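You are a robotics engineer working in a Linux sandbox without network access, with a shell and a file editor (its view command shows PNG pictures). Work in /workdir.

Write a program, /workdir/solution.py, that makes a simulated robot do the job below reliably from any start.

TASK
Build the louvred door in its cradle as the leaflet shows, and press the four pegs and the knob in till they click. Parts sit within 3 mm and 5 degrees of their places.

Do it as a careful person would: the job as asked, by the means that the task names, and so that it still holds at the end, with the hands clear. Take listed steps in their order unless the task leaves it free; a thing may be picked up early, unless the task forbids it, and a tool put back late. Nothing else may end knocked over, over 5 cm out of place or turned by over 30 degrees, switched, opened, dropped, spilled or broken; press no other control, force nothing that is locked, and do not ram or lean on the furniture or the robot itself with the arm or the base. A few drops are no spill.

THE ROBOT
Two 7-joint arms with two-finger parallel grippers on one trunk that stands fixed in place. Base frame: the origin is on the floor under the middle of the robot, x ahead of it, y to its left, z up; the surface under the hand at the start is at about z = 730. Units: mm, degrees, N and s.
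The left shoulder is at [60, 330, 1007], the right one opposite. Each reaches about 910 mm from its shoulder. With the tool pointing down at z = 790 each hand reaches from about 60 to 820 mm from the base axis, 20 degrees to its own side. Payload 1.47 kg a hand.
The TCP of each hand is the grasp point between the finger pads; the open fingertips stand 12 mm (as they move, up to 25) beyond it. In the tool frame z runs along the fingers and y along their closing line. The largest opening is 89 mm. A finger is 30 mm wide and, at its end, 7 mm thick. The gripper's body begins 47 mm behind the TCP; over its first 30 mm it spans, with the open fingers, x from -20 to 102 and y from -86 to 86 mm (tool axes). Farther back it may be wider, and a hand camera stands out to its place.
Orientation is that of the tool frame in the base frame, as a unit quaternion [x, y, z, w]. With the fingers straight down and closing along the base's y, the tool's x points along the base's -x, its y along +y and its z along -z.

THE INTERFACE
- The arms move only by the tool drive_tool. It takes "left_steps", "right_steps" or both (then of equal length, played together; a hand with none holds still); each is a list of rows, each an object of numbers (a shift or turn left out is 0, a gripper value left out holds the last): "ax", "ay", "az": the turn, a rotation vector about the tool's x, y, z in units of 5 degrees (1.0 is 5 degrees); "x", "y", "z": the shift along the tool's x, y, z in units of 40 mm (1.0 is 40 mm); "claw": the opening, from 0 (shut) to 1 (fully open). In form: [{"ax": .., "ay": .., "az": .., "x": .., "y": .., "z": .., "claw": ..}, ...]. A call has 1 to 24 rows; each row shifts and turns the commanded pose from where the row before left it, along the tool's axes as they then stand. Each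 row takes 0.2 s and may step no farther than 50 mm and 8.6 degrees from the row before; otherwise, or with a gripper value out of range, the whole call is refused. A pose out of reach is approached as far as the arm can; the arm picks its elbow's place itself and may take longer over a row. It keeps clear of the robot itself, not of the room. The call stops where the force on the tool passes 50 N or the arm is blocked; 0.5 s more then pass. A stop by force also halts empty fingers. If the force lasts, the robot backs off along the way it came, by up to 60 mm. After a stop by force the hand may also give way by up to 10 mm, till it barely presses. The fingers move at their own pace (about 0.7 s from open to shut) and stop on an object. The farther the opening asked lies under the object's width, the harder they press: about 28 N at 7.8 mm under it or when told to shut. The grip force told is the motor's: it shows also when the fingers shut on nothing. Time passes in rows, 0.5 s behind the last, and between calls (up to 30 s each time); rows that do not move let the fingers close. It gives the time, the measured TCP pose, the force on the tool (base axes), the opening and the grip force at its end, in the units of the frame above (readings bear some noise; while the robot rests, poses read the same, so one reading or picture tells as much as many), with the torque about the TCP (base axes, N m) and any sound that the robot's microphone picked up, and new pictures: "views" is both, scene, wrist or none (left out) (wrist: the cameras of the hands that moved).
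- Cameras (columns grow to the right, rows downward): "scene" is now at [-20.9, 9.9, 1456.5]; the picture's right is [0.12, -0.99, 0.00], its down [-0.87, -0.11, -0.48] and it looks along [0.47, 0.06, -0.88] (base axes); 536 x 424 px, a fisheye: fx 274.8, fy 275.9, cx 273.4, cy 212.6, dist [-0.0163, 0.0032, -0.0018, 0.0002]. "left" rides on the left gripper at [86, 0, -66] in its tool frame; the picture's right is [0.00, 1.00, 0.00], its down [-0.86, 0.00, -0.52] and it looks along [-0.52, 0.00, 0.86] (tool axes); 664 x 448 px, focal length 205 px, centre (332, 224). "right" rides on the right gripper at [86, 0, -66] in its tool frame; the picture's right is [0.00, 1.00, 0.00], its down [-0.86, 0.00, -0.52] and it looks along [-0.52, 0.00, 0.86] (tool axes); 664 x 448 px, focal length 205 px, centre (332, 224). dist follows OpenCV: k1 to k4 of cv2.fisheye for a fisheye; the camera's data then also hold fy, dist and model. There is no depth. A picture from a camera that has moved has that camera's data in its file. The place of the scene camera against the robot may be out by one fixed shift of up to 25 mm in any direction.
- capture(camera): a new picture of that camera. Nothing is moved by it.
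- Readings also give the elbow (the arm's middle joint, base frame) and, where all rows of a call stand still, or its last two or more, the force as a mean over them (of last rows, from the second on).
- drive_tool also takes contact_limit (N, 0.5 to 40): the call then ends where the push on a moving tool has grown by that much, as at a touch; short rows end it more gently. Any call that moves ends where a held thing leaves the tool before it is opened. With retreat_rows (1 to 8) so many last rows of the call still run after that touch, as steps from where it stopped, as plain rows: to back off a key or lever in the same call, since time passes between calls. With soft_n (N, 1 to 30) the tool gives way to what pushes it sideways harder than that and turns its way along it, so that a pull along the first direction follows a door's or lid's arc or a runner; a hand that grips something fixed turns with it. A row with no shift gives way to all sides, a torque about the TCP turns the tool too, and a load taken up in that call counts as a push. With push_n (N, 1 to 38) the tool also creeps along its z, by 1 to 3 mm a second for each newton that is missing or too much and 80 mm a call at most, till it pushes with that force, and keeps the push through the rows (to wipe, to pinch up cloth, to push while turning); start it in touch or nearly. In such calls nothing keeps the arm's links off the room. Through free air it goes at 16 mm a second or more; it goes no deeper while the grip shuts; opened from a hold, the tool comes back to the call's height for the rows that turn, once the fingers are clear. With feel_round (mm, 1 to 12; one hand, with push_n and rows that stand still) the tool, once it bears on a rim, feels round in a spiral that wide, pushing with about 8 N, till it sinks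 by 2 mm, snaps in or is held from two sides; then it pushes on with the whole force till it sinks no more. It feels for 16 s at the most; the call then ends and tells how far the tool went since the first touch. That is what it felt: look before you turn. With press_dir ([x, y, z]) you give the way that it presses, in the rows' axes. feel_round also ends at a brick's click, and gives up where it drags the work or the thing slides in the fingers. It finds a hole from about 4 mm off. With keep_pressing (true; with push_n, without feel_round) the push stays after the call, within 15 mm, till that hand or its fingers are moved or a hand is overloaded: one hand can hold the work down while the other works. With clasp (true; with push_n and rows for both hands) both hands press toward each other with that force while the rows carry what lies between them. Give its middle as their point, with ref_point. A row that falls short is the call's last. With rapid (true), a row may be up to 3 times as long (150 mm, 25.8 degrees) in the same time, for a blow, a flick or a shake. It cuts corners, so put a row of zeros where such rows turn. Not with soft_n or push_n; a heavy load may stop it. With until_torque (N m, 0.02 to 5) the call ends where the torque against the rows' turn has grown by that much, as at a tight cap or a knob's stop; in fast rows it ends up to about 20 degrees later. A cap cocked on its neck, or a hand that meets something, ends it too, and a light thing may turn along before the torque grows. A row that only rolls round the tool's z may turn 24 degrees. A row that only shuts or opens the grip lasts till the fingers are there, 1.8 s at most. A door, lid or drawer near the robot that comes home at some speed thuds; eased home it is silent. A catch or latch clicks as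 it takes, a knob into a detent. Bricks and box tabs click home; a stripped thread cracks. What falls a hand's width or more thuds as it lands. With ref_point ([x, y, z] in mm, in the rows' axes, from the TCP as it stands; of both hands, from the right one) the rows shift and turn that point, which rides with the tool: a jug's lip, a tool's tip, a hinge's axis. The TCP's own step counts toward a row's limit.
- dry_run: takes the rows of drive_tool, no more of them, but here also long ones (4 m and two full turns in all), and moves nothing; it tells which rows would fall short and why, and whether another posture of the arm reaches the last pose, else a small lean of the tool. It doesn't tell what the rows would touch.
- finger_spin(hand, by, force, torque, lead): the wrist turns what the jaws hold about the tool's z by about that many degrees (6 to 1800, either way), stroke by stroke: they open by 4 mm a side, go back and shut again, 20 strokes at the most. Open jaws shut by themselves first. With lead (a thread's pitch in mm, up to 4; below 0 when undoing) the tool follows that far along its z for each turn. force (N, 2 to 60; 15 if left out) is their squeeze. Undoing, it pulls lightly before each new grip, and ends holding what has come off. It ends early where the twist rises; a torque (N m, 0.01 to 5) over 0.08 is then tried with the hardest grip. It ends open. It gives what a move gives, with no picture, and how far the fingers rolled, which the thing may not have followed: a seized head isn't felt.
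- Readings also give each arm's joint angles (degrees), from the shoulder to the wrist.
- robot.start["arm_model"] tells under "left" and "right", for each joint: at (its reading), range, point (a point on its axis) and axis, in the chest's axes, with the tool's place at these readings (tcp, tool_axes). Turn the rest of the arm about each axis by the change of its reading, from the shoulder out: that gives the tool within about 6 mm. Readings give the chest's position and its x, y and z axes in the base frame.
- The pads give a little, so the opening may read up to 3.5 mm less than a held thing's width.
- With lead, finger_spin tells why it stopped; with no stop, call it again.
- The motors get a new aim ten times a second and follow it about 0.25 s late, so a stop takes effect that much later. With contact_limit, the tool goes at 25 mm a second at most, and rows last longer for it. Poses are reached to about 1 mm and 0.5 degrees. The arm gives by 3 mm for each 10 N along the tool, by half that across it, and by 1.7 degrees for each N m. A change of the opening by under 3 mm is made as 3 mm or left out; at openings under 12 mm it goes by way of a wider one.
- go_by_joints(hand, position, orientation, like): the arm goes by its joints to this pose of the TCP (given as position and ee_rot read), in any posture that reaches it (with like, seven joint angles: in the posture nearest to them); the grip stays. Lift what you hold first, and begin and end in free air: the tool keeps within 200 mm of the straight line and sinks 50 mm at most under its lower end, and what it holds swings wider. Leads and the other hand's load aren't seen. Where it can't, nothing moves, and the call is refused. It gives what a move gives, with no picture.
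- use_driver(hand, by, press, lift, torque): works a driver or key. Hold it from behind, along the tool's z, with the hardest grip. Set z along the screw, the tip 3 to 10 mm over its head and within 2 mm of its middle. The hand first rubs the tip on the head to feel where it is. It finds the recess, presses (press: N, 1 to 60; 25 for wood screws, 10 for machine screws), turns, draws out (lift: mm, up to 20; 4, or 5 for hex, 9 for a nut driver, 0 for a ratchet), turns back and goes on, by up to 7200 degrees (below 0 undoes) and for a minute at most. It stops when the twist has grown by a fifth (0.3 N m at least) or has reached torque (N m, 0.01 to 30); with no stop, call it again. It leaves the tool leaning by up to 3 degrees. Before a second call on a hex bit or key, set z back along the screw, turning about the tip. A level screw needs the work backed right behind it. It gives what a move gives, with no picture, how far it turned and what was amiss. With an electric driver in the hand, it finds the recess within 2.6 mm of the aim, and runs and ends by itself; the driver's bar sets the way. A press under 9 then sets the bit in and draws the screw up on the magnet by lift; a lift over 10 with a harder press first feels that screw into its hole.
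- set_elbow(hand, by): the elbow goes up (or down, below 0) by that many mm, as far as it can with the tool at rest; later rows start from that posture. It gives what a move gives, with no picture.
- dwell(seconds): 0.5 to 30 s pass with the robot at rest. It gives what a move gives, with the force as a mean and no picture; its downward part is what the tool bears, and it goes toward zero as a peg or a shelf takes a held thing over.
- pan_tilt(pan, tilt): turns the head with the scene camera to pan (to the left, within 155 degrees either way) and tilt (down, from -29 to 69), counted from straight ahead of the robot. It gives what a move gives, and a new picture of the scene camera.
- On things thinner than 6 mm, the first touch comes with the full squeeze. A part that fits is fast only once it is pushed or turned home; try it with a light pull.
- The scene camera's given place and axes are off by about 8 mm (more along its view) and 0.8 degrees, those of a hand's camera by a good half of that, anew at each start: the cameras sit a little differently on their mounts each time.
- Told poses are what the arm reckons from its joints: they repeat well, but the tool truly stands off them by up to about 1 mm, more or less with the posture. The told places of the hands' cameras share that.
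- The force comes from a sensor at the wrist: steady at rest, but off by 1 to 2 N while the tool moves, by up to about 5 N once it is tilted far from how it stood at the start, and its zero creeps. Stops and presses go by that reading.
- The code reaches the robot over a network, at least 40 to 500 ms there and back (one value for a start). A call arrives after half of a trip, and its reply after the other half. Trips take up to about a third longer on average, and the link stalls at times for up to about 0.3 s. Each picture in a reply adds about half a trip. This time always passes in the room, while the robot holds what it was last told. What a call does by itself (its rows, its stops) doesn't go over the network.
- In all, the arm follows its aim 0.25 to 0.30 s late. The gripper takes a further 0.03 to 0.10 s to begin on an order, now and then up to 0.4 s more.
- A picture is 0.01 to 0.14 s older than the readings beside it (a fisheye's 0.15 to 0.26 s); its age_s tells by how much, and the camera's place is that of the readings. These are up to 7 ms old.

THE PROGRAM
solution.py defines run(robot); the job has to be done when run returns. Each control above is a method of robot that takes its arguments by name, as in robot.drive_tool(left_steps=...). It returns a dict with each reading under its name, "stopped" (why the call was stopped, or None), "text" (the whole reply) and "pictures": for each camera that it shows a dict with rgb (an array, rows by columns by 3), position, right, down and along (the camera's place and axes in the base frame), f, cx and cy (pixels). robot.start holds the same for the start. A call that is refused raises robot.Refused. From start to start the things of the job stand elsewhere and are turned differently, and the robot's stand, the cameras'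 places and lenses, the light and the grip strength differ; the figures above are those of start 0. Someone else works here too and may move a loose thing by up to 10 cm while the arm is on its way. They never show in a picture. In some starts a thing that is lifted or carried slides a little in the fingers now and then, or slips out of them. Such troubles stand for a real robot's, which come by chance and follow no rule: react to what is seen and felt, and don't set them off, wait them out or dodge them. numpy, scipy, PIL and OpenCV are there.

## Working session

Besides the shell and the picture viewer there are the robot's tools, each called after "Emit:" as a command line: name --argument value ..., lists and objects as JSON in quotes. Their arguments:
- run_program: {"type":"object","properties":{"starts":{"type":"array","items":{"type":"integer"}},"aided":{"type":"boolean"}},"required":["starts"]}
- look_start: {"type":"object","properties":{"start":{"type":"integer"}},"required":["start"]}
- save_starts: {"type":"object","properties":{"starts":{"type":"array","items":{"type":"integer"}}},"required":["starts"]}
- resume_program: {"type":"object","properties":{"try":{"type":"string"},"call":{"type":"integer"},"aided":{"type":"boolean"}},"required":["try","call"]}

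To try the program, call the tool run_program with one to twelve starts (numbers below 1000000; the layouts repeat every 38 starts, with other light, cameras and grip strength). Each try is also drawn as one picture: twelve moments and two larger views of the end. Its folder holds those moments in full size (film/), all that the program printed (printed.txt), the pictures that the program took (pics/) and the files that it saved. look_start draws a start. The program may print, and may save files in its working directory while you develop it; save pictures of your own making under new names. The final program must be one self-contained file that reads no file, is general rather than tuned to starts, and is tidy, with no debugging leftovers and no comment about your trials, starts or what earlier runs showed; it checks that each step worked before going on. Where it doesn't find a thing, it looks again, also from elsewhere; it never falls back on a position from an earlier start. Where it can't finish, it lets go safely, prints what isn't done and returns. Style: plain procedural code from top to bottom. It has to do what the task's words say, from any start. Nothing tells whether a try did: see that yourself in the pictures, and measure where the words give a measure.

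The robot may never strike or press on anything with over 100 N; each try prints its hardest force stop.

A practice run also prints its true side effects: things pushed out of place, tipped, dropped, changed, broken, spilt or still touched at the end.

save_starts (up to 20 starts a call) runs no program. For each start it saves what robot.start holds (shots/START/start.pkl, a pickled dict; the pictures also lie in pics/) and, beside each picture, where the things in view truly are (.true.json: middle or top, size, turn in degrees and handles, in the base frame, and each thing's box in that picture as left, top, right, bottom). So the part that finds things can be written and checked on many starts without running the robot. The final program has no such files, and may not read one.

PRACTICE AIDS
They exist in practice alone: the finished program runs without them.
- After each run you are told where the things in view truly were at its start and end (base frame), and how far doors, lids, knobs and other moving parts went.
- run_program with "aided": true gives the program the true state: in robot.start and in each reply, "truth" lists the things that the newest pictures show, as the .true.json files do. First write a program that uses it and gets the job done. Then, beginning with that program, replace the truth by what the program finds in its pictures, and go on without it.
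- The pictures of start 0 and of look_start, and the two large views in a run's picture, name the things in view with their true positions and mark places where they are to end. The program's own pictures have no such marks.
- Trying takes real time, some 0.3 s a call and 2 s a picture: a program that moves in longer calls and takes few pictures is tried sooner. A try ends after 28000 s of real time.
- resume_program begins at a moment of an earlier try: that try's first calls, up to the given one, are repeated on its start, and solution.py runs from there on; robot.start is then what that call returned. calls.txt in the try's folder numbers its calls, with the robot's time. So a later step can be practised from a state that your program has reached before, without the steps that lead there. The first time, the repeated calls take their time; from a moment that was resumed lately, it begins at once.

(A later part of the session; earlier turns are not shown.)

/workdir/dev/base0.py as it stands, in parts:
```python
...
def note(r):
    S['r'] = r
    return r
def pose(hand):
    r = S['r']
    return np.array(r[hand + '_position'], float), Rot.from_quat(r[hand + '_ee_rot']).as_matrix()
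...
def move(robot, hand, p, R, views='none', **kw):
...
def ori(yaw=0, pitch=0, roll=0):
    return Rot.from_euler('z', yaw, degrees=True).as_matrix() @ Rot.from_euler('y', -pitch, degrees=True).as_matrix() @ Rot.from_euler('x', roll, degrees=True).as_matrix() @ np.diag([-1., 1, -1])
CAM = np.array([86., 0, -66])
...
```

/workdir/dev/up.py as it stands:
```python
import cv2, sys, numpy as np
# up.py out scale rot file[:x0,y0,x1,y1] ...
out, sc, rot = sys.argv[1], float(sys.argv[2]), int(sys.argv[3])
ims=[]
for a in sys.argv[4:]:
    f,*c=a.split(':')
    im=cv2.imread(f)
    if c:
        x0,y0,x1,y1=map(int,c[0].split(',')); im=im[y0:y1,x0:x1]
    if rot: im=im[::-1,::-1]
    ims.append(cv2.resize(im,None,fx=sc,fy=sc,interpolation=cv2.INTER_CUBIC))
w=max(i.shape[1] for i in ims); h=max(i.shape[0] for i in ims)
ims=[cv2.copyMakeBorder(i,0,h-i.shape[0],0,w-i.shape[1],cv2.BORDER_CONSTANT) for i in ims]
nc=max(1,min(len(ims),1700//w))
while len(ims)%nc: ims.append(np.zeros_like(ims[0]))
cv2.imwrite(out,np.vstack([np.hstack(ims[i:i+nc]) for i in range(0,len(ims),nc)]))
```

View /workdir/viz/a.png

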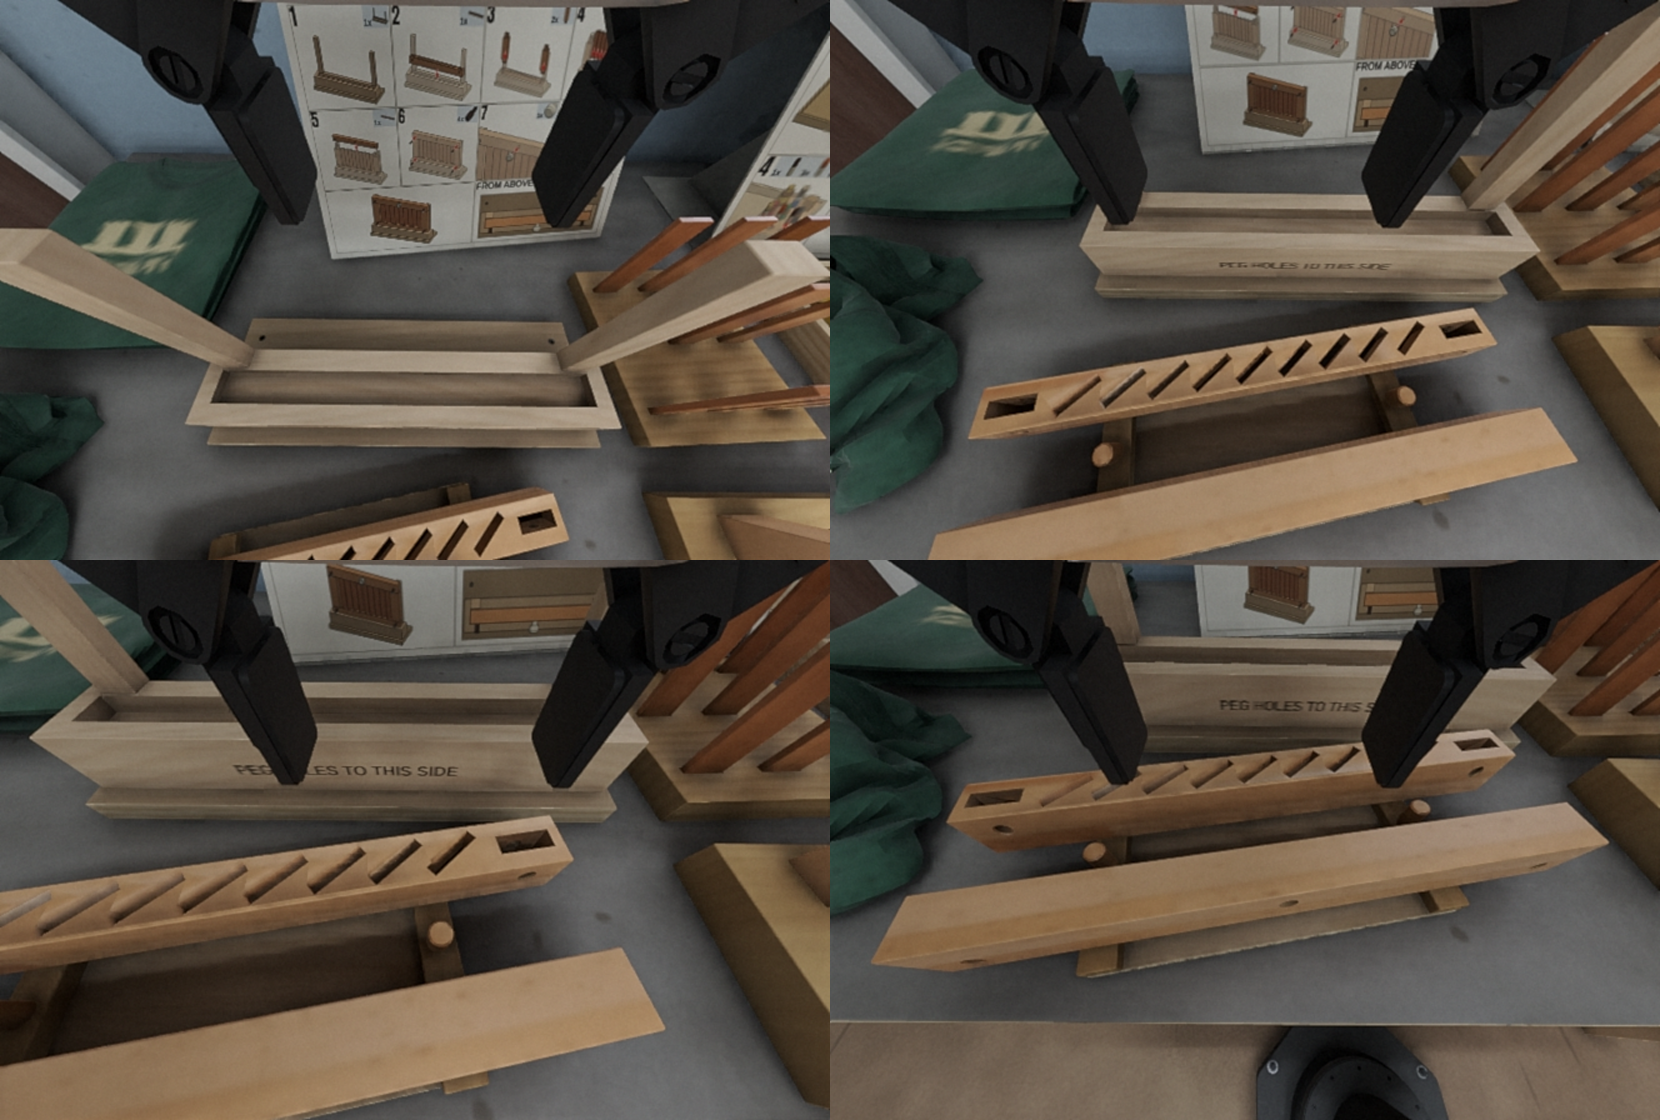

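View /workdir/viz/b.png

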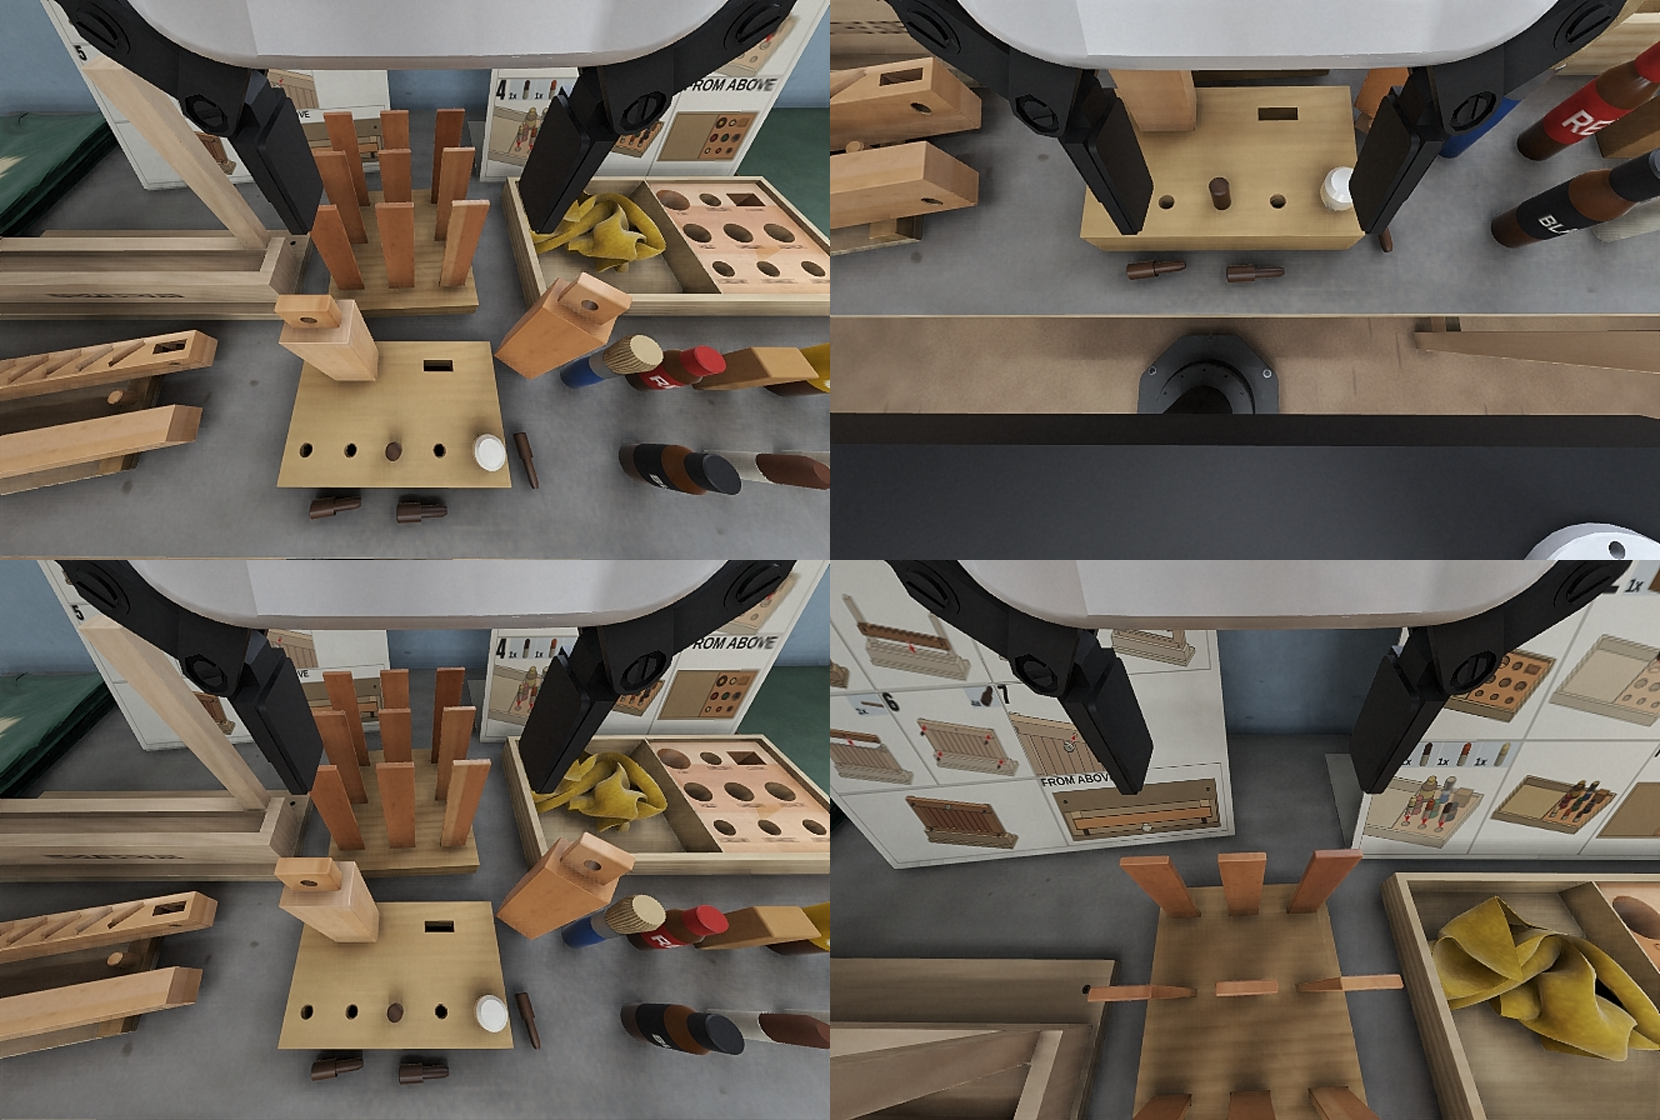

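```bash
cd /workdir
cat > dev/ba.py <<'EOF'
import numpy as np, cv2, json, glob, sys
from scipy.spatial.transform import Rotation as Rot
from scipy.optimize import least_squares
np.set_printoptions(precision=2, suppress=True, linewidth=200)
def load(f):
    d=json.load(open(f[:-4]+'.json')); 
    R=np.array([d['right'],d['down'],d['along']]).T
    R=Rot.from_matrix(R).as_matrix()
    return dict(rgb=cv2.imread(f)[...,::-1],R=R,p=np.array(d['position']),f=d['f'],c=np.array([d['cx'],d['cy']]),name=f)
def cam(v,m):
    return v['R']@Rot.from_rotvec(np.radians(m[3:6])).as_matrix(), v['p']+v['R']@m[:3]
def rays(v,m,uv):
    R,p=cam(v,m); f=v['f']*(1+(m[6]/100 if len(m)>6 else 0))
    d=np.c_[(uv+0.5-v['c'])/f,np.ones(len(uv))]@R.T
    return p,d/np.linalg.norm(d,axis=1)[:,None]
def pairs(vs):
    s=cv2.SIFT_create(contrastThreshold=0.02,enable_precise_upscale=True)
    F=[]
    for v in vs:
        k,d=s.detectAndCompute(cv2.cvtColor(v['rgb'],cv2.COLOR_RGB2GRAY),None)
        F.append((np.array([x.pt for x in k]),d))
    out=[]
    for i in range(len(vs)):
        for j in range(i):
            if np.linalg.norm(vs[i]['p']-vs[j]['p'])<20: continue
            ms=[a for a,b in cv2.BFMatcher().knnMatch(F[i][1],F[j][1],k=2) if a.distance<0.7*b.distance]
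            a=F[i][0][[m.queryIdx for m in ms]]; b=F[j][0][[m.trainIdx for m in ms]]
            ok=np.linalg.norm(a-b,axis=1)>4
            if ok.sum()<5: continue
            a,b=a[ok],b[ok]
            e=epi(vs[i],vs[j],np.zeros(6),a,b); ok=abs(e)<6
            if ok.sum()>=5: out.append((i,j,a[ok],b[ok]))
    return out
def epi(u,v,m,a,b):
    p,d=rays(u,m,a); q,e=rays(v,m,b)
    t=(q-p)/np.linalg.norm(q-p)
    n1=np.cross(t,d); n2=np.cross(t,e)
    return 205*np.sum(n1*e,1)/np.sqrt(np.sum(n1*n1,1)+np.sum(n2*n2,1))
def calib(vs,n=6):
    P=pairs(vs)
    fun=lambda m: np.concatenate([epi(vs[i],vs[j],m,a,b) for i,j,a,b in P]+[m[:3]/30])
    r=least_squares(fun,np.zeros(n),loss='soft_l1',f_scale=1)
    r=least_squares(fun,r.x,loss='cauchy',f_scale=0.3)
    C=np.linalg.inv(r.jac.T@r.jac)
    print('n',len(r.fun),'med before',np.median(abs(fun(np.zeros(n)))),'after',np.median(abs(r.fun)),'m',r.x,'sd',0.3*np.sqrt(np.diag(C)))
    return r.x
if __name__=='__main__':
    for h in ('left','right'):
        vs=[load(f) for f in sorted(glob.glob(sys.argv[1]+f'/pics/*_{h}.png'))]
        calib(vs); calib(vs,7)
EOF
python3 dev/ba.py runs/004_start0; cat runs/004_start0/pics/002_left.json; for s in 0 1 2 3 4 5; do python3 -c "
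import pickle,numpy as np
from scipy.spatial.transform import Rotation as Rot
np.set_printoptions(precision=2, suppress=True, linewidth=200)
d=pickle.load(open('shots/$s/start.pkl','rb'))
for h in ('left','right'):
    p=d['pictures'][h]; R=Rot.from_quat(d[h+'_ee_rot']).as_matrix()
    print(h,R.T@(p['position']-d[h+'_position']),R.T@p['along'],p['f'],p['cx'],p['cy'],p['rgb'].shape,end=' ')
print()"; done
```

```text
n 4342 med before 0.8519915414251832 after 0.2995990411486587 m [-8.01 -3.33 11.21 -0.13 -0.11 -0.46] sd [3.65 0.28 0.13 0.03 0.02 0.01]
n 4342 med before 0.8519915414251832 after 0.2929385907990132 m [-3.12 -2.71 14.06  0.15 -0.14 -0.47 -1.46] sd [3.39 0.28 0.25 0.03 0.02 0.01 0.11]
n 208 med before 0.31553244312805784 after 0.1815190292627985 m [ 0.06  4.61 -0.4  -0.06  0.51 -0.09] sd [8.91 3.28 4.01 0.06 0.08 0.1 ]
n 208 med before 0.31553244312805784 after 0.1773459659930618 m [-0.08  4.63  0.06 -0.07  0.52 -0.09 -0.09] sd [8.94 3.23 4.57 0.06 0.08 0.1  0.4 ]
{"position": [620.3, 41.4, 1021.7], "right": [-0.0062, 1.0, -0.0005], "down": [0.2419, 0.002, 0.9703], "along": [0.9703, 0.0059, -0.2419], "f": 205.3, "cx": 332.0, "cy": 224.0, "age_s": 0.098}left [ 85.7   0.4 -67.6] [-0.52  0.    0.86] 205.3 332.0 224.0 (448, 664, 3) right [ 87.2    0.17 -66.3 ] [-0.52 -0.    0.86] 205.3 332.0 224.0 (448, 664, 3) 
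left [ 86.3   0.6 -67.5] [-0.52  0.    0.86] 205.3 332.0 224.0 (448, 664, 3) right [ 86.9   -0.18 -66.1 ] [-0.52  0.    0.86] 205.3 332.0 224.0 (448, 664, 3) 
left [ 85.63   0.1  -67.33] [-0.52 -0.    0.86] 205.3 332.0 224.0 (448, 664, 3) right [ 86.7   0.2 -66.1] [-0.52 -0.    0.86] 205.3 332.0 224.0 (448, 664, 3) 
left [ 87.2    0.57 -67.6 ] [-0.52  0.    0.86] 205.3 332.0 224.0 (448, 664, 3) right [ 86.4  -0.4 -66. ] [-0.52  0.    0.86] 205.3 332.0 224.0 (448, 664, 3) 
left [ 87.6   0.1 -67. ] [-0.52 -0.    0.85] 205.3 332.0 224.0 (448, 664, 3) right [ 86.5  -0.6 -66.2] [-0.52 -0.    0.86] 205.3 332.0 224.0 (448, 664, 3) 
left [ 85.77   0.63 -67.57] [-0.52  0.    0.86] 205.3 332.0 224.0 (448, 664, 3) right [ 86.8   0.3 -66.1] [-0.52  0.    0.86] 205.3 332.0 224.0 (448, 664, 3) 
```

```bash
cd /workdir; cat > dev/e2.py <<'EOF'
LOG = []
def show(tag, r, hand, p=None, R=None):
    q, Q = pose(hand)
    s = f"{tag} t={r['clock']} {q} F={r[hand+'_force']} w={r[hand+'_grip_width']}"
    if p is not None: s += f" dp={q-p} dr={np.degrees(Rot.from_matrix(Q@R.T).as_rotvec())}"
    print(s)
def look(robot, hand, c, R, verbose=False):
    p = np.array(c, float) - R @ CAM
    r = move(robot, hand, p, R)
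    show('arrive', r, hand, p, R)
    r = note(robot.dwell(seconds=0.5))
    if verbose:
        show(' .5', r, hand, p, R)
        r = note(robot.dwell(seconds=1.5)); show(' 2.0', r, hand, p, R)
    r2 = robot.capture(camera=hand)
    if verbose: print(r2.keys())
    pic = r2['pictures'][hand]
    q, Q = pose(hand)
    print('   cam in tool', Q.T @ (pic['position'] - q), Q.T @ pic['along'] * 100, r[hand + '_joint angles'])
    LOG.append((hand, {k: v for k, v in r.items() if k != 'pictures'}, pic))
def run(robot):
    t0 = time.time()
    note(robot.start)
    look(robot, 'left', [400, 230, 1060], ori(0, -20), True)
    look(robot, 'left', [330, 120, 1030], ori(0, -5), True)
    look(robot, 'left', [330, 360, 1030], ori(0, -5), True)
    look(robot, 'left', [400, 230, 1000], ori(45, -10))
    look(robot, 'left', [400, 130, 1000], ori(90, -10))
    look(robot, 'left', [480, 200, 1040], ori(135, -10))
    look(robot, 'left', [500, 230, 1060], ori(180, 0))
    look(robot, 'left', [400, 130, 1020], ori(90, -10))
    look(robot, 'left', [330, 230, 1000], ori(0, -10))
    for y in (130, 210, 290, 380):
        look(robot, 'left', [370, y, 925], ori(0, -25))
    for y in (380, 250, 120):
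        look(robot, 'left', [200, y, 860], ori(0, 20))
    print('real', time.time() - t0)
    look(robot, 'left', [250, 250, 1000], ori(0, 0))
    for c in (0.5, 0.25, 0.):
        r = note(robot.drive_tool(left_steps=[dict(claw=c)] + [{}] * 2, views='wrist')); show('claw', r, 'left')
        LOG.append(('left', {k: v for k, v in r.items() if k != 'pictures'}, r['pictures']['left']))
    print(r['text'])
    for k in range(3):
        r = note(robot.drive_tool(left_steps=[dict(z=-1)] * 2)); show('up', r, 'left')
        r = note(robot.drive_tool(left_steps=[dict(z=1)] * 2)); show('down', r, 'left')
    for k in range(5):
        r = note(robot.drive_tool(left_steps=[dict(y=0.2 / 40)])); show('small', r, 'left')
    r = robot.dry_run(left_steps=[dict(x=-20)]); print({k: v for k, v in r.items() if k != 'truth'})
    r = robot.dry_run(left_steps=[dict(x=-2)]); print({k: v for k, v in r.items() if k != 'truth'})
    pickle.dump(LOG, open('log.pkl', 'wb'))
    print('real', time.time() - t0)
EOF
cat dev/base0.py dev/e2.py > solution.py
```

```text
(no output)
```

Emit:
run_program --starts '[0]' --aided true

```text
start 0: the program ran to its end; ended at 85 s after 70 calls; force stops 1, the hardest at 50 N; side effects: none; picture: runs/005_start0/film.png
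truly, at the start (base frame, mm): hinge stile middle [377.0, 256.0, 763.0], turned -80.0 degrees; knob stile middle [310.0, 244.0, 763.0], turned -80.0 degrees; tenoned rail middle [390.0, -70.0, 820.0], turned -90.0 degrees; tenoned rail middle [401.0, -232.0, 814.0], turned -127.0 degrees; louvre slat middle [482.0, -51.0, 808.0], turned -87.0 degrees; louvre slat middle [485.0, -111.0, 808.0], turned -87.0 degrees; louvre slat middle [488.0, -171.0, 808.0], turned -87.0 degrees; louvre slat middle [552.0, -48.0, 808.0], turned -87.0 degrees; louvre slat middle [555.0, -108.0, 808.0], turned -87.0 degrees; louvre slat middle [558.0, -168.0, 808.0], turned -87.0 degrees; louvre slat middle [622.0, -45.0, 808.0], turned -87.0 degrees; louvre slat middle [625.0, -105.0, 808.0], turned -87.0 degrees; louvre slat middle [628.0, -165.0, 808.0], turned -87.0 degrees; walnut peg middle [276.0, -133.0, 736.0], turned -87.0 degrees; walnut peg middle [279.0, -60.0, 736.0], turned -83.0 degrees; walnut peg middle [320.0, -110.0, 759.0], turned 90.0 degrees
truly, at the end (base frame, mm): hinge stile middle [377.0, 256.0, 763.0], turned -80.0 degrees; knob stile middle [310.0, 244.0, 763.0], turned -80.0 degrees; tenoned rail middle [390.0, -70.0, 820.0], turned -90.0 degrees; tenoned rail middle [401.0, -232.0, 814.0], turned -127.0 degrees; louvre slat middle [482.0, -51.0, 808.0], turned -87.0 degrees; louvre slat middle [485.0, -111.0, 808.0], turned -87.0 degrees; louvre slat middle [488.0, -171.0, 808.0], turned -87.0 degrees; louvre slat middle [552.0, -48.0, 808.0], turned -87.0 degrees; louvre slat middle [555.0, -108.0, 808.0], turned -87.0 degrees; louvre slat middle [558.0, -168.0, 808.0], turned -87.0 degrees; louvre slat middle [622.0, -45.0, 808.0], turned -87.0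 degrees; louvre slat middle [625.0, -105.0, 808.0], turned -87.0 degrees; louvre slat middle [628.0, -165.0, 808.0], turned -87.0 degrees; walnut peg middle [276.0, -133.0, 736.0], turned -87.0 degrees; walnut peg middle [279.0, -60.0, 736.0], turned -83.0 degrees; walnut peg middle [320.0, -110.0, 759.0], turned 90.0 degrees
29 -67.16] [-51.62   0.17  85.65] [-114.5, 21.5, 155.9, 166.0, -51.5, 28.0, -93.0]
real 83.40700769424438
arrive t=65.4 [336.2 249.4 934.3] F=[-0.3, -0.2, 0.3] w=88.8 dp=[ 0.2 -0.6  0.3] dr=[ 0.   -0.11 -0.34]
   cam in tool [ 85.37   0.66 -67.37] [-51.56  -0.04  85.67] [-114.6, 48.2, 137.5, 151.7, -32.5, 71.0, -134.5]
claw t=68.8 [336.5 249.2 934.3] F=[-0.1, -0.3, 0.1] w=44.4
claw t=70.7 [336.5 249.2 934.3] F=[-0.2, -0.3, -0.1] w=22.4
claw t=72.5 [336.5 249.2 934.3] F=[-0.2, -0.3, 0.0] w=0.0
clock: 72.5
left_position: [336.5, 249.2, 934.3]
left_ee_rot: [0.002, 1.0, 0.003, 0.001]
left_force: [-0.2, -0.3, 0.0]
left_mean force: [-0.1, -0.28, 0.0]
left_moment: [0.05, -0.03, 0.01]
left_grip_width: 0.0
left_finger_force: 20.7
left_joint angles: [-114.6, 48.2, 137.5, 151.7, -32.5, 71.0, -134.5]
left_elbow: [11.9, 520.2, 1231.0]
right_position: [367.9, -134.5, 1081.8]
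right_ee_rot: [-0.001, 1.0, 0.0, 0.0]
right_force: [-0.1, 0.0, 0.9]
right_mean force: [-0.17, 0.1, 0.91]
right_moment: [-0.01, -0.03, 0.0]
right_grip_width: 88.8
right_finger_force: 0.1
right_joint angles: [60.2, -24.1, -21.9, 119.7, -8.9, 83.0, -139.0]
right_elbow: [40.0, -405.0, 1294.1]
left joints allow a turn about the tool's z of: [80.0, -330.0]
chest position: [-0.2, 0.1, 1007.0]
chest axes: [[1.0, 0.0, 0.0], [0.0, 1.0, 0.0], [0.0, 0.0, 1.0]]
head pan, tilt: [7.0, 61.6]
stops so far: 1, the hardest at 50 N
up t=73.8 [ 336.3  249.8 1014.9] F=[0.0, -0.4, -0.3] w=0.0
down t=75.0 [336.6 249.5 934.3] F=[-0.1, 0.0, -0.4] w=0.0
up t=76.2 [ 336.3  249.  1014.3] F=[0.1, -0.1, 0.0] w=0.0
down t=77.3 [336.6 249.6 934.7] F=[-0.2, -0.1, 0.1] w=0.0
up t=78.5 [ 336.   249.5 1014.8] F=[0.1, -0.3, 0.2] w=0.0
down t=79.7 [337.  249.6 934.8] F=[0.0, -0.2, -0.2] w=0.0
small t=80.6 [336.9 249.5 934.7] F=[0.0, -0.2, 0.2] w=0.0
small t=81.6 [336.9 249.6 934.7] F=[0.0, -0.1, 0.2] w=0.0
small t=82.6 [336.7 250.7 934.6] F=[-0.1, -0.1, 0.3] w=0.0
small t=83.7 [336.7 250.7 934.6] F=[0.0, -0.2, 0.2] w=0.0
small t=84.6 [336.7 250.6 934.6] F=[0.0, -0.1, 0.2] w=0.0
{'stopped': None, 'text': 'left hand would fall short: row 1 (row 1: the arm is stretched; short by 380.0 mm and 0.0 degrees; no clear posture reaches the last pose from here)', 'left hand would fall short': 'row 1 (row 1: the arm is stretched; short by 380.0 mm and 0.0 degrees; no clear posture reaches the last pose from here)', 'pictures': {}}
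{'stopped': None, 'text': 'every row is in reach', 'every row is in reach': '', 'pictures': {}}
real 108.73474836349487
```

```bash
cd /workdir; D=$(ls -d runs/* | tail -1); ls $D; cut -c1-600 $D/printed.txt
```

```text
calls.txt
film
film.png
log.pkl
pics
printed.txt
solution.py
arrive t=1.5 [458.  230.2 968.3] F=[0.4, -0.6, 0.3] w=88.8 dp=[-0.24  0.2  -0.27] dr=[-0.23  0.15  0.04]
 .5 t=2.7 [458.1 230.4 968.8] F=[0.2, 0.1, 0.0] w=88.8 dp=[-0.14  0.4   0.23] dr=[-0.11  0.04  0.02]
 2.0 t=4.9 [458.1 230.4 968.7] F=[0.1, 0.0, 0.0] w=88.8 dp=[-0.14  0.4   0.13] dr=[-0.11  0.04  0.02]
dict_keys(['stopped', 'text', 'taken', 'truth', 'pictures'])
   cam in tool [ 86.22   0.54 -67.44] [-51.57   0.02  85.68] [32.2, 5.1, -21.3, 109.2, 5.6, 85.8, -170.8]
arrive t=6.8 [409.3 120.3 956.8] F=[-0.4, -0.3, 0.9] w=88.8 dp=[-0.62  0.3   0.04] dr=[ 0.12 -0.19  0.11]
 .5 t=8.1 [409.6 120.3 956.3] F=[-0.1, -0.1, -0.1] w=88.8 dp=[-0.32  0.3  -0.46] dr=[ 0.12 -0.19  0.11]
 2.0 t=10.3 [409.6 120.3 956.3] F=[-0.1, -0.1, -0.1] w=88.8 dp=[-0.32  0.3  -0.46] dr=[ 0.12 -0.19  0.11]
dict_keys(['stopped', 'text', 'taken', 'truth', 'pictures'])
   cam in tool [ 85.77   0.51 -67.54] [-51.56  -0.1   85.67] [40.6, -7.9, -10.5, 126.5, 1.1, 65.5, -150.1]
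arrive t=12.8 [410.8 360.1 957.5] F=[0.0, 0.0, -0.1] w=88.8 dp=[0.88 0.1  0.74] dr=[ 0.   -0.19  0.11]
 .5 t=14.1 [410.8 359.9 957.1] F=[0.2, -0.2, 0.0] w=88.8 dp=[ 0.88 -0.1   0.34] dr=[-0.01 -0.07 -0.23]
 2.0 t=16.3 [410.9 359.9 957.1] F=[0.2, -0.2, 0.0] w=88.8 dp=[ 0.98 -0.1   0.34] dr=[-0.01 -0.07 -0.23]
dict_keys(['stopped', 'text', 'taken', 'truth', 'pictures'])
   cam in tool [ 85.63   0.27 -67.59] [-51.44   0.11  85.76] [26.0, -20.5, -27.9, 135.8, -10.2, 67.9, -175.8]
arrive t=18.7 [451.6 281.6 919.4] F=[-0.1, -0.2, 0.0] w=88.8 dp=[-0.18 -0.18 -0.67] dr=[ 0.07  0.22 -0.03]
   cam in tool [ 85.74   0.05 -67.57] [-51.64  -0.01  85.64] [26.6, -6.3, -22.8, 130.6, 5.6, 62.2, -133.9]
arrive t=22.3 [400.9 203.1 919.5] F=[0.0, -0.1, 0.1] w=88.8 dp=[ 0.9  -0.13 -0.57] dr=[-0.06  0.01  0.08]
   cam in tool [ 86.42  -0.42 -67.44] [-51.76   0.19  85.56] [28.1, -19.6, -12.2, 145.6, 7.2, 50.9, -78.0]
arrive t=26.0 [427.4 251.8 960.7] F=[0.1, -0.3, 0.1] w=88.8 dp=[-0.82  0.02  0.63] dr=[-0.19 -0.22  0.27]
   cam in tool [ 86.98  -0.76 -67.49] [-51.73   0.02  85.58] [15.9, -24.1, -6.3, 143.9, 4.1, 51.8, -37.3]
arrive t=29.6 [414.1 230.3 993.1] F=[0.4, -0.4, -0.1] w=88.8 dp=[ 0.1  0.3 -0.9] dr=[0.23 0.23 0.23]
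   cam in tool [ 87.33  -0.39 -67.35] [-51.85  -0.1   85.51] [8.4, -20.5, 6.6, 132.8, 2.2, 67.9, 13.8]
arrive t=34.3 [399.6 203.3 940.1] F=[0.0, -0.4, 0.0] w=88.8 dp=[-0.4   0.07  0.03] dr=[ 0.02  0.07 -0.09]
   cam in tool [ 86.13  -0.74 -67.6 ] [-51.71   0.24  85.59] [26.1, -21.4, -10.2, 143.5, 7.3, 54.9, -77.6]
arrive t=39.0 [402.9 230.1 919.9] F=[0.0, -0.3, 0.1] w=88.8 dp=[-0.33  0.1  -0.17] dr=[ 0.1  -0.02 -0.12]
   cam in tool [ 85.99   0.35 -67.41] [-51.6    0.01  85.66] [36.3, -11.6, -20.7, 135.1, -1.3, 65.4, -163.1]
arrive t=42.3 [421.  129.  828.7] F=[0.3, -0.2, 0.5] w=88.8 dp=[ 0.95 -1.   -0.14] dr=[ 0.2  -0.18 -0.16]
   cam in tool [ 86.25   0.81 -67.86] [-51.55  -0.19  85.68] [38.8, 18.4, -15.8, 117.0, 15.2, 69.3, -165.7]
arrive t=45.2 [420.1 209.6 828.9] F=[0.1, -0.3, 0.2] w=88.8 dp=[ 0.05 -0.4   0.06] dr=[-0.14  0.29 -0.09]
   cam in tool [ 86.26   0.5  -67.85] [-51.55  -0.08  85.69] [33.0, 14.4, -18.9, 122.8, 11.2, 68.8, -172.8]
arrive t=48.2 [420.3 289.7 828.8] F=[-0.2, -0.1, 0.3] w=88.8 dp=[ 0.25 -0.3  -0.04] dr=[-0.02 -0.29 -0.11]
   cam in tool [ 86.44   0.74 -67.55] [-51.64  -0.01  85.63] [-1.1, 11.1, 6.3, 126.4, 1.1, 67.3, -175.2]
stopped stopped in row 3 (left hand): the force on the tool passed its limit at 50 N (the readings are from after the stop); the commanded pose is now the measured one
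arrive t=51.2 [420.3 345.9 829.8] F=[-0.4, -0.3, 0.1] w=88.8 dp=[  0.25 -34.1    0.96] dr=[ 0.92 -1.21 -1.14]
   cam in tool [ 86.52   0.73 -67.64] [-51.7   -0.09  85.61] [-37.7, 12.5, 37.1, 127.4, -9.2, 67.1, -175.0]
arrive t=55.2 [332.3 370.9 827.6] F=[0.2, -0.3, 0.2] w=88.8 dp=[28.91 -9.1   0.21] dr=[ 0.62 10.82 -0.24]
   cam in tool [ 85.33   0.56 -67.58] [-51.5   -0.08  85.71] [-148.7, 42.8, 127.6, 170.4, -51.0, 41.1, -155.1]
arrive t=58.6 [317.5 307.  827.5] F=[0.3, 0.0, 0.5] w=88.8 dp=[14.11 57.    0.11] dr=[ 0.13  4.94 -0.09]
   cam in tool [ 85.54   0.51 -67.34] [-51.54   0.14  85.7 ] [-163.6, 42.8, 158.9, 181.0, -30.9, 27.8, -155.3]
arrive t=62.1 [302.5 119.7 827.3] F=[0.2, 0.0, 0.3] w=88.8 dp=[-0.89 -0.3  -0.09] dr=[-0.04  0.3   0.23]
   cam in tool [ 85.25   0.29 -67.16] [-51.62   0.17  85.65] [-114.5, 21.5, 155.9, 166.0, -51.5, 28.0, -93.0]
real 83.40700769424438
arrive t=65.4 [336.2 249.4 934.3] F=[-0.3, -0.2, 0.3] w=88.8 dp=[ 0.2 -0.6  0.3] dr=[ 0.   -0.11 -0.34]
   cam in tool [ 85.37   0.66 -67.37] [-51.56  -0.04  85.67] [-114.6, 48.2, 137.5, 151.7, -32.5, 71.0, -134.5]
claw t=68.8 [336.5 249.2 934.3] F=[-0.1, -0.3, 0.1] w=44.4
claw t=70.7 [336.5 249.2 934.3] F=[-0.2, -0.3, -0.1] w=22.4
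claw t=72.5 [336.5 249.2 934.3] F=[-0.2, -0.3, 0.0] w=0.0
clock: 72.5
left_position: [336.5, 249.2, 934.3]
left_ee_rot: [0.002, 1.0, 0.003, 0.001]
left_force: [-0.2, -0.3, 0.0]
left_mean force: [-0.1, -0.28, 0.0]
left_moment: [0.05, -0.03, 0.01]
left_grip_width: 0.0
left_finger_force: 20.7
left_joint angles: [-114.6, 48.2, 137.5, 151.7, -32.5, 71.0, -134.5]
left_elbow: [11.9, 520.2, 1231.0]
right_position: [367.9, -134.5, 1081.8]
right_ee_rot: [-0.001, 1.0, 0.0, 0.0]
right_force: [-0.1, 0.0, 0.9]
right_mean force: [-0.17, 0.1, 0.91]
right_moment: [-0.01, -0.03, 0.0]
right_grip_width: 88.8
right_finger_force: 0.1
right_joint angles: [60.2, -24.1, -21.9, 119.7, -8.9, 83.0, -139.0]
right_elbow: [40.0, -405.0, 1294.1]
left joints allow a turn about the tool's z of: [80.0, -330.0]
chest position: [-0.2, 0.1, 1007.0]
chest axes: [[1.0, 0.0, 0.0], [0.0, 1.0, 0.0], [0.0, 0.0, 1.0]]
head pan, tilt: [7.0, 61.6]
stops so far: 1, the hardest at 50 N
up t=73.8 [ 336.3  249.8 1014.9] F=[0.0, -0.4, -0.3] w=0.0
down t=75.0 [336.6 249.5 934.3] F=[-0.1, 0.0, -0.4] w=0.0
up t=76.2 [ 336.3  249.  1014.3] F=[0.1, -0.1, 0.0] w=0.0
down t=77.3 [336.6 249.6 934.7] F=[-0.2, -0.1, 0.1] w=0.0
up t=78.5 [ 336.   249.5 1014.8] F=[0.1, -0.3, 0.2] w=0.0
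down t=79.7 [337.  249.6 934.8] F=[0.0, -0.2, -0.2] w=0.0
small t=80.6 [336.9 249.5 934.7] F=[0.0, -0.2, 0.2] w=0.0
small t=81.6 [336.9 249.6 934.7] F=[0.0, -0.1, 0.2] w=0.0
small t=82.6 [336.7 250.7 934.6] F=[-0.1, -0.1, 0.3] w=0.0
small t=83.7 [336.7 250.7 934.6] F=[0.0, -0.2, 0.2] w=0.0
small t=84.6 [336.7 250.6 934.6] F=[0.0, -0.1, 0.2] w=0.0
{'stopped': None, 'text': 'left hand would fall short: row 1 (row 1: the arm is stretched; short by 380.0 mm and 0.0 degrees; no clear posture reaches the last pose from here)', 'left hand would fall short': 'row 1 (row 1: the arm is stretched; short by 380.0 mm and 0.0 degrees; no clear posture reaches the last pose from here)', 'pictures': {}}
{'stopped': None, 'text': 'every row is in reach', 'every row is in reach': '', 'pictures': {}}
real 108.73474836349487
```

```bash
cd /workdir; ls runs/005_start0/film runs/005_start0/pics | tr '\n' ' '; cat > dev/dump.py <<'EOF'
import pickle,sys,cv2,numpy as np
L=pickle.load(open(sys.argv[1],'rb'))
import os
os.makedirs('viz/d',exist_ok=True)
for i,(h,r,p) in enumerate(L): cv2.imwrite(f'viz/d/{i}.png',p['rgb'][...,::-1])
EOF
python3 dev/dump.py runs/005_start0/log.pkl; python3 dev/up.py viz/a.png 1.25 1 viz/d/{9,10,12,15,6,19}.png
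```

```text
runs/005_start0/film: 00_0s.png 01_5s.png 02_16s.png 03_22s.png 04_27s.png 05_40s.png 06_46s.png 07_59s.png 08_65s.png 09_71s.png 10_82s.png 11_85s.png  runs/005_start0/pics: 000_left.json 000_left.png 000_right.json 000_right.png 000_scene.json 000_scene.png 004_left.json 004_left.png 010_left.json 010_left.png 015_left.json 015_left.png 018_left.json 018_left.png 022_left.json 022_left.png 025_left.json 025_left.png 029_left.json 029_left.png 033_left.json 033_left.png 037_left.json 037_left.png 040_left.json 040_left.png 044_left.json 044_left.png 047_left.json 047_left.png 051_left.json 051_left.png 054_left.json 054_left.png 058_left.json 058_left.png 061_left.json 061_left.png 065_left.json 065_left.png 066_left.json 066_left.png 067_left.json 067_left.png 069_left.json 069_left.png 
```

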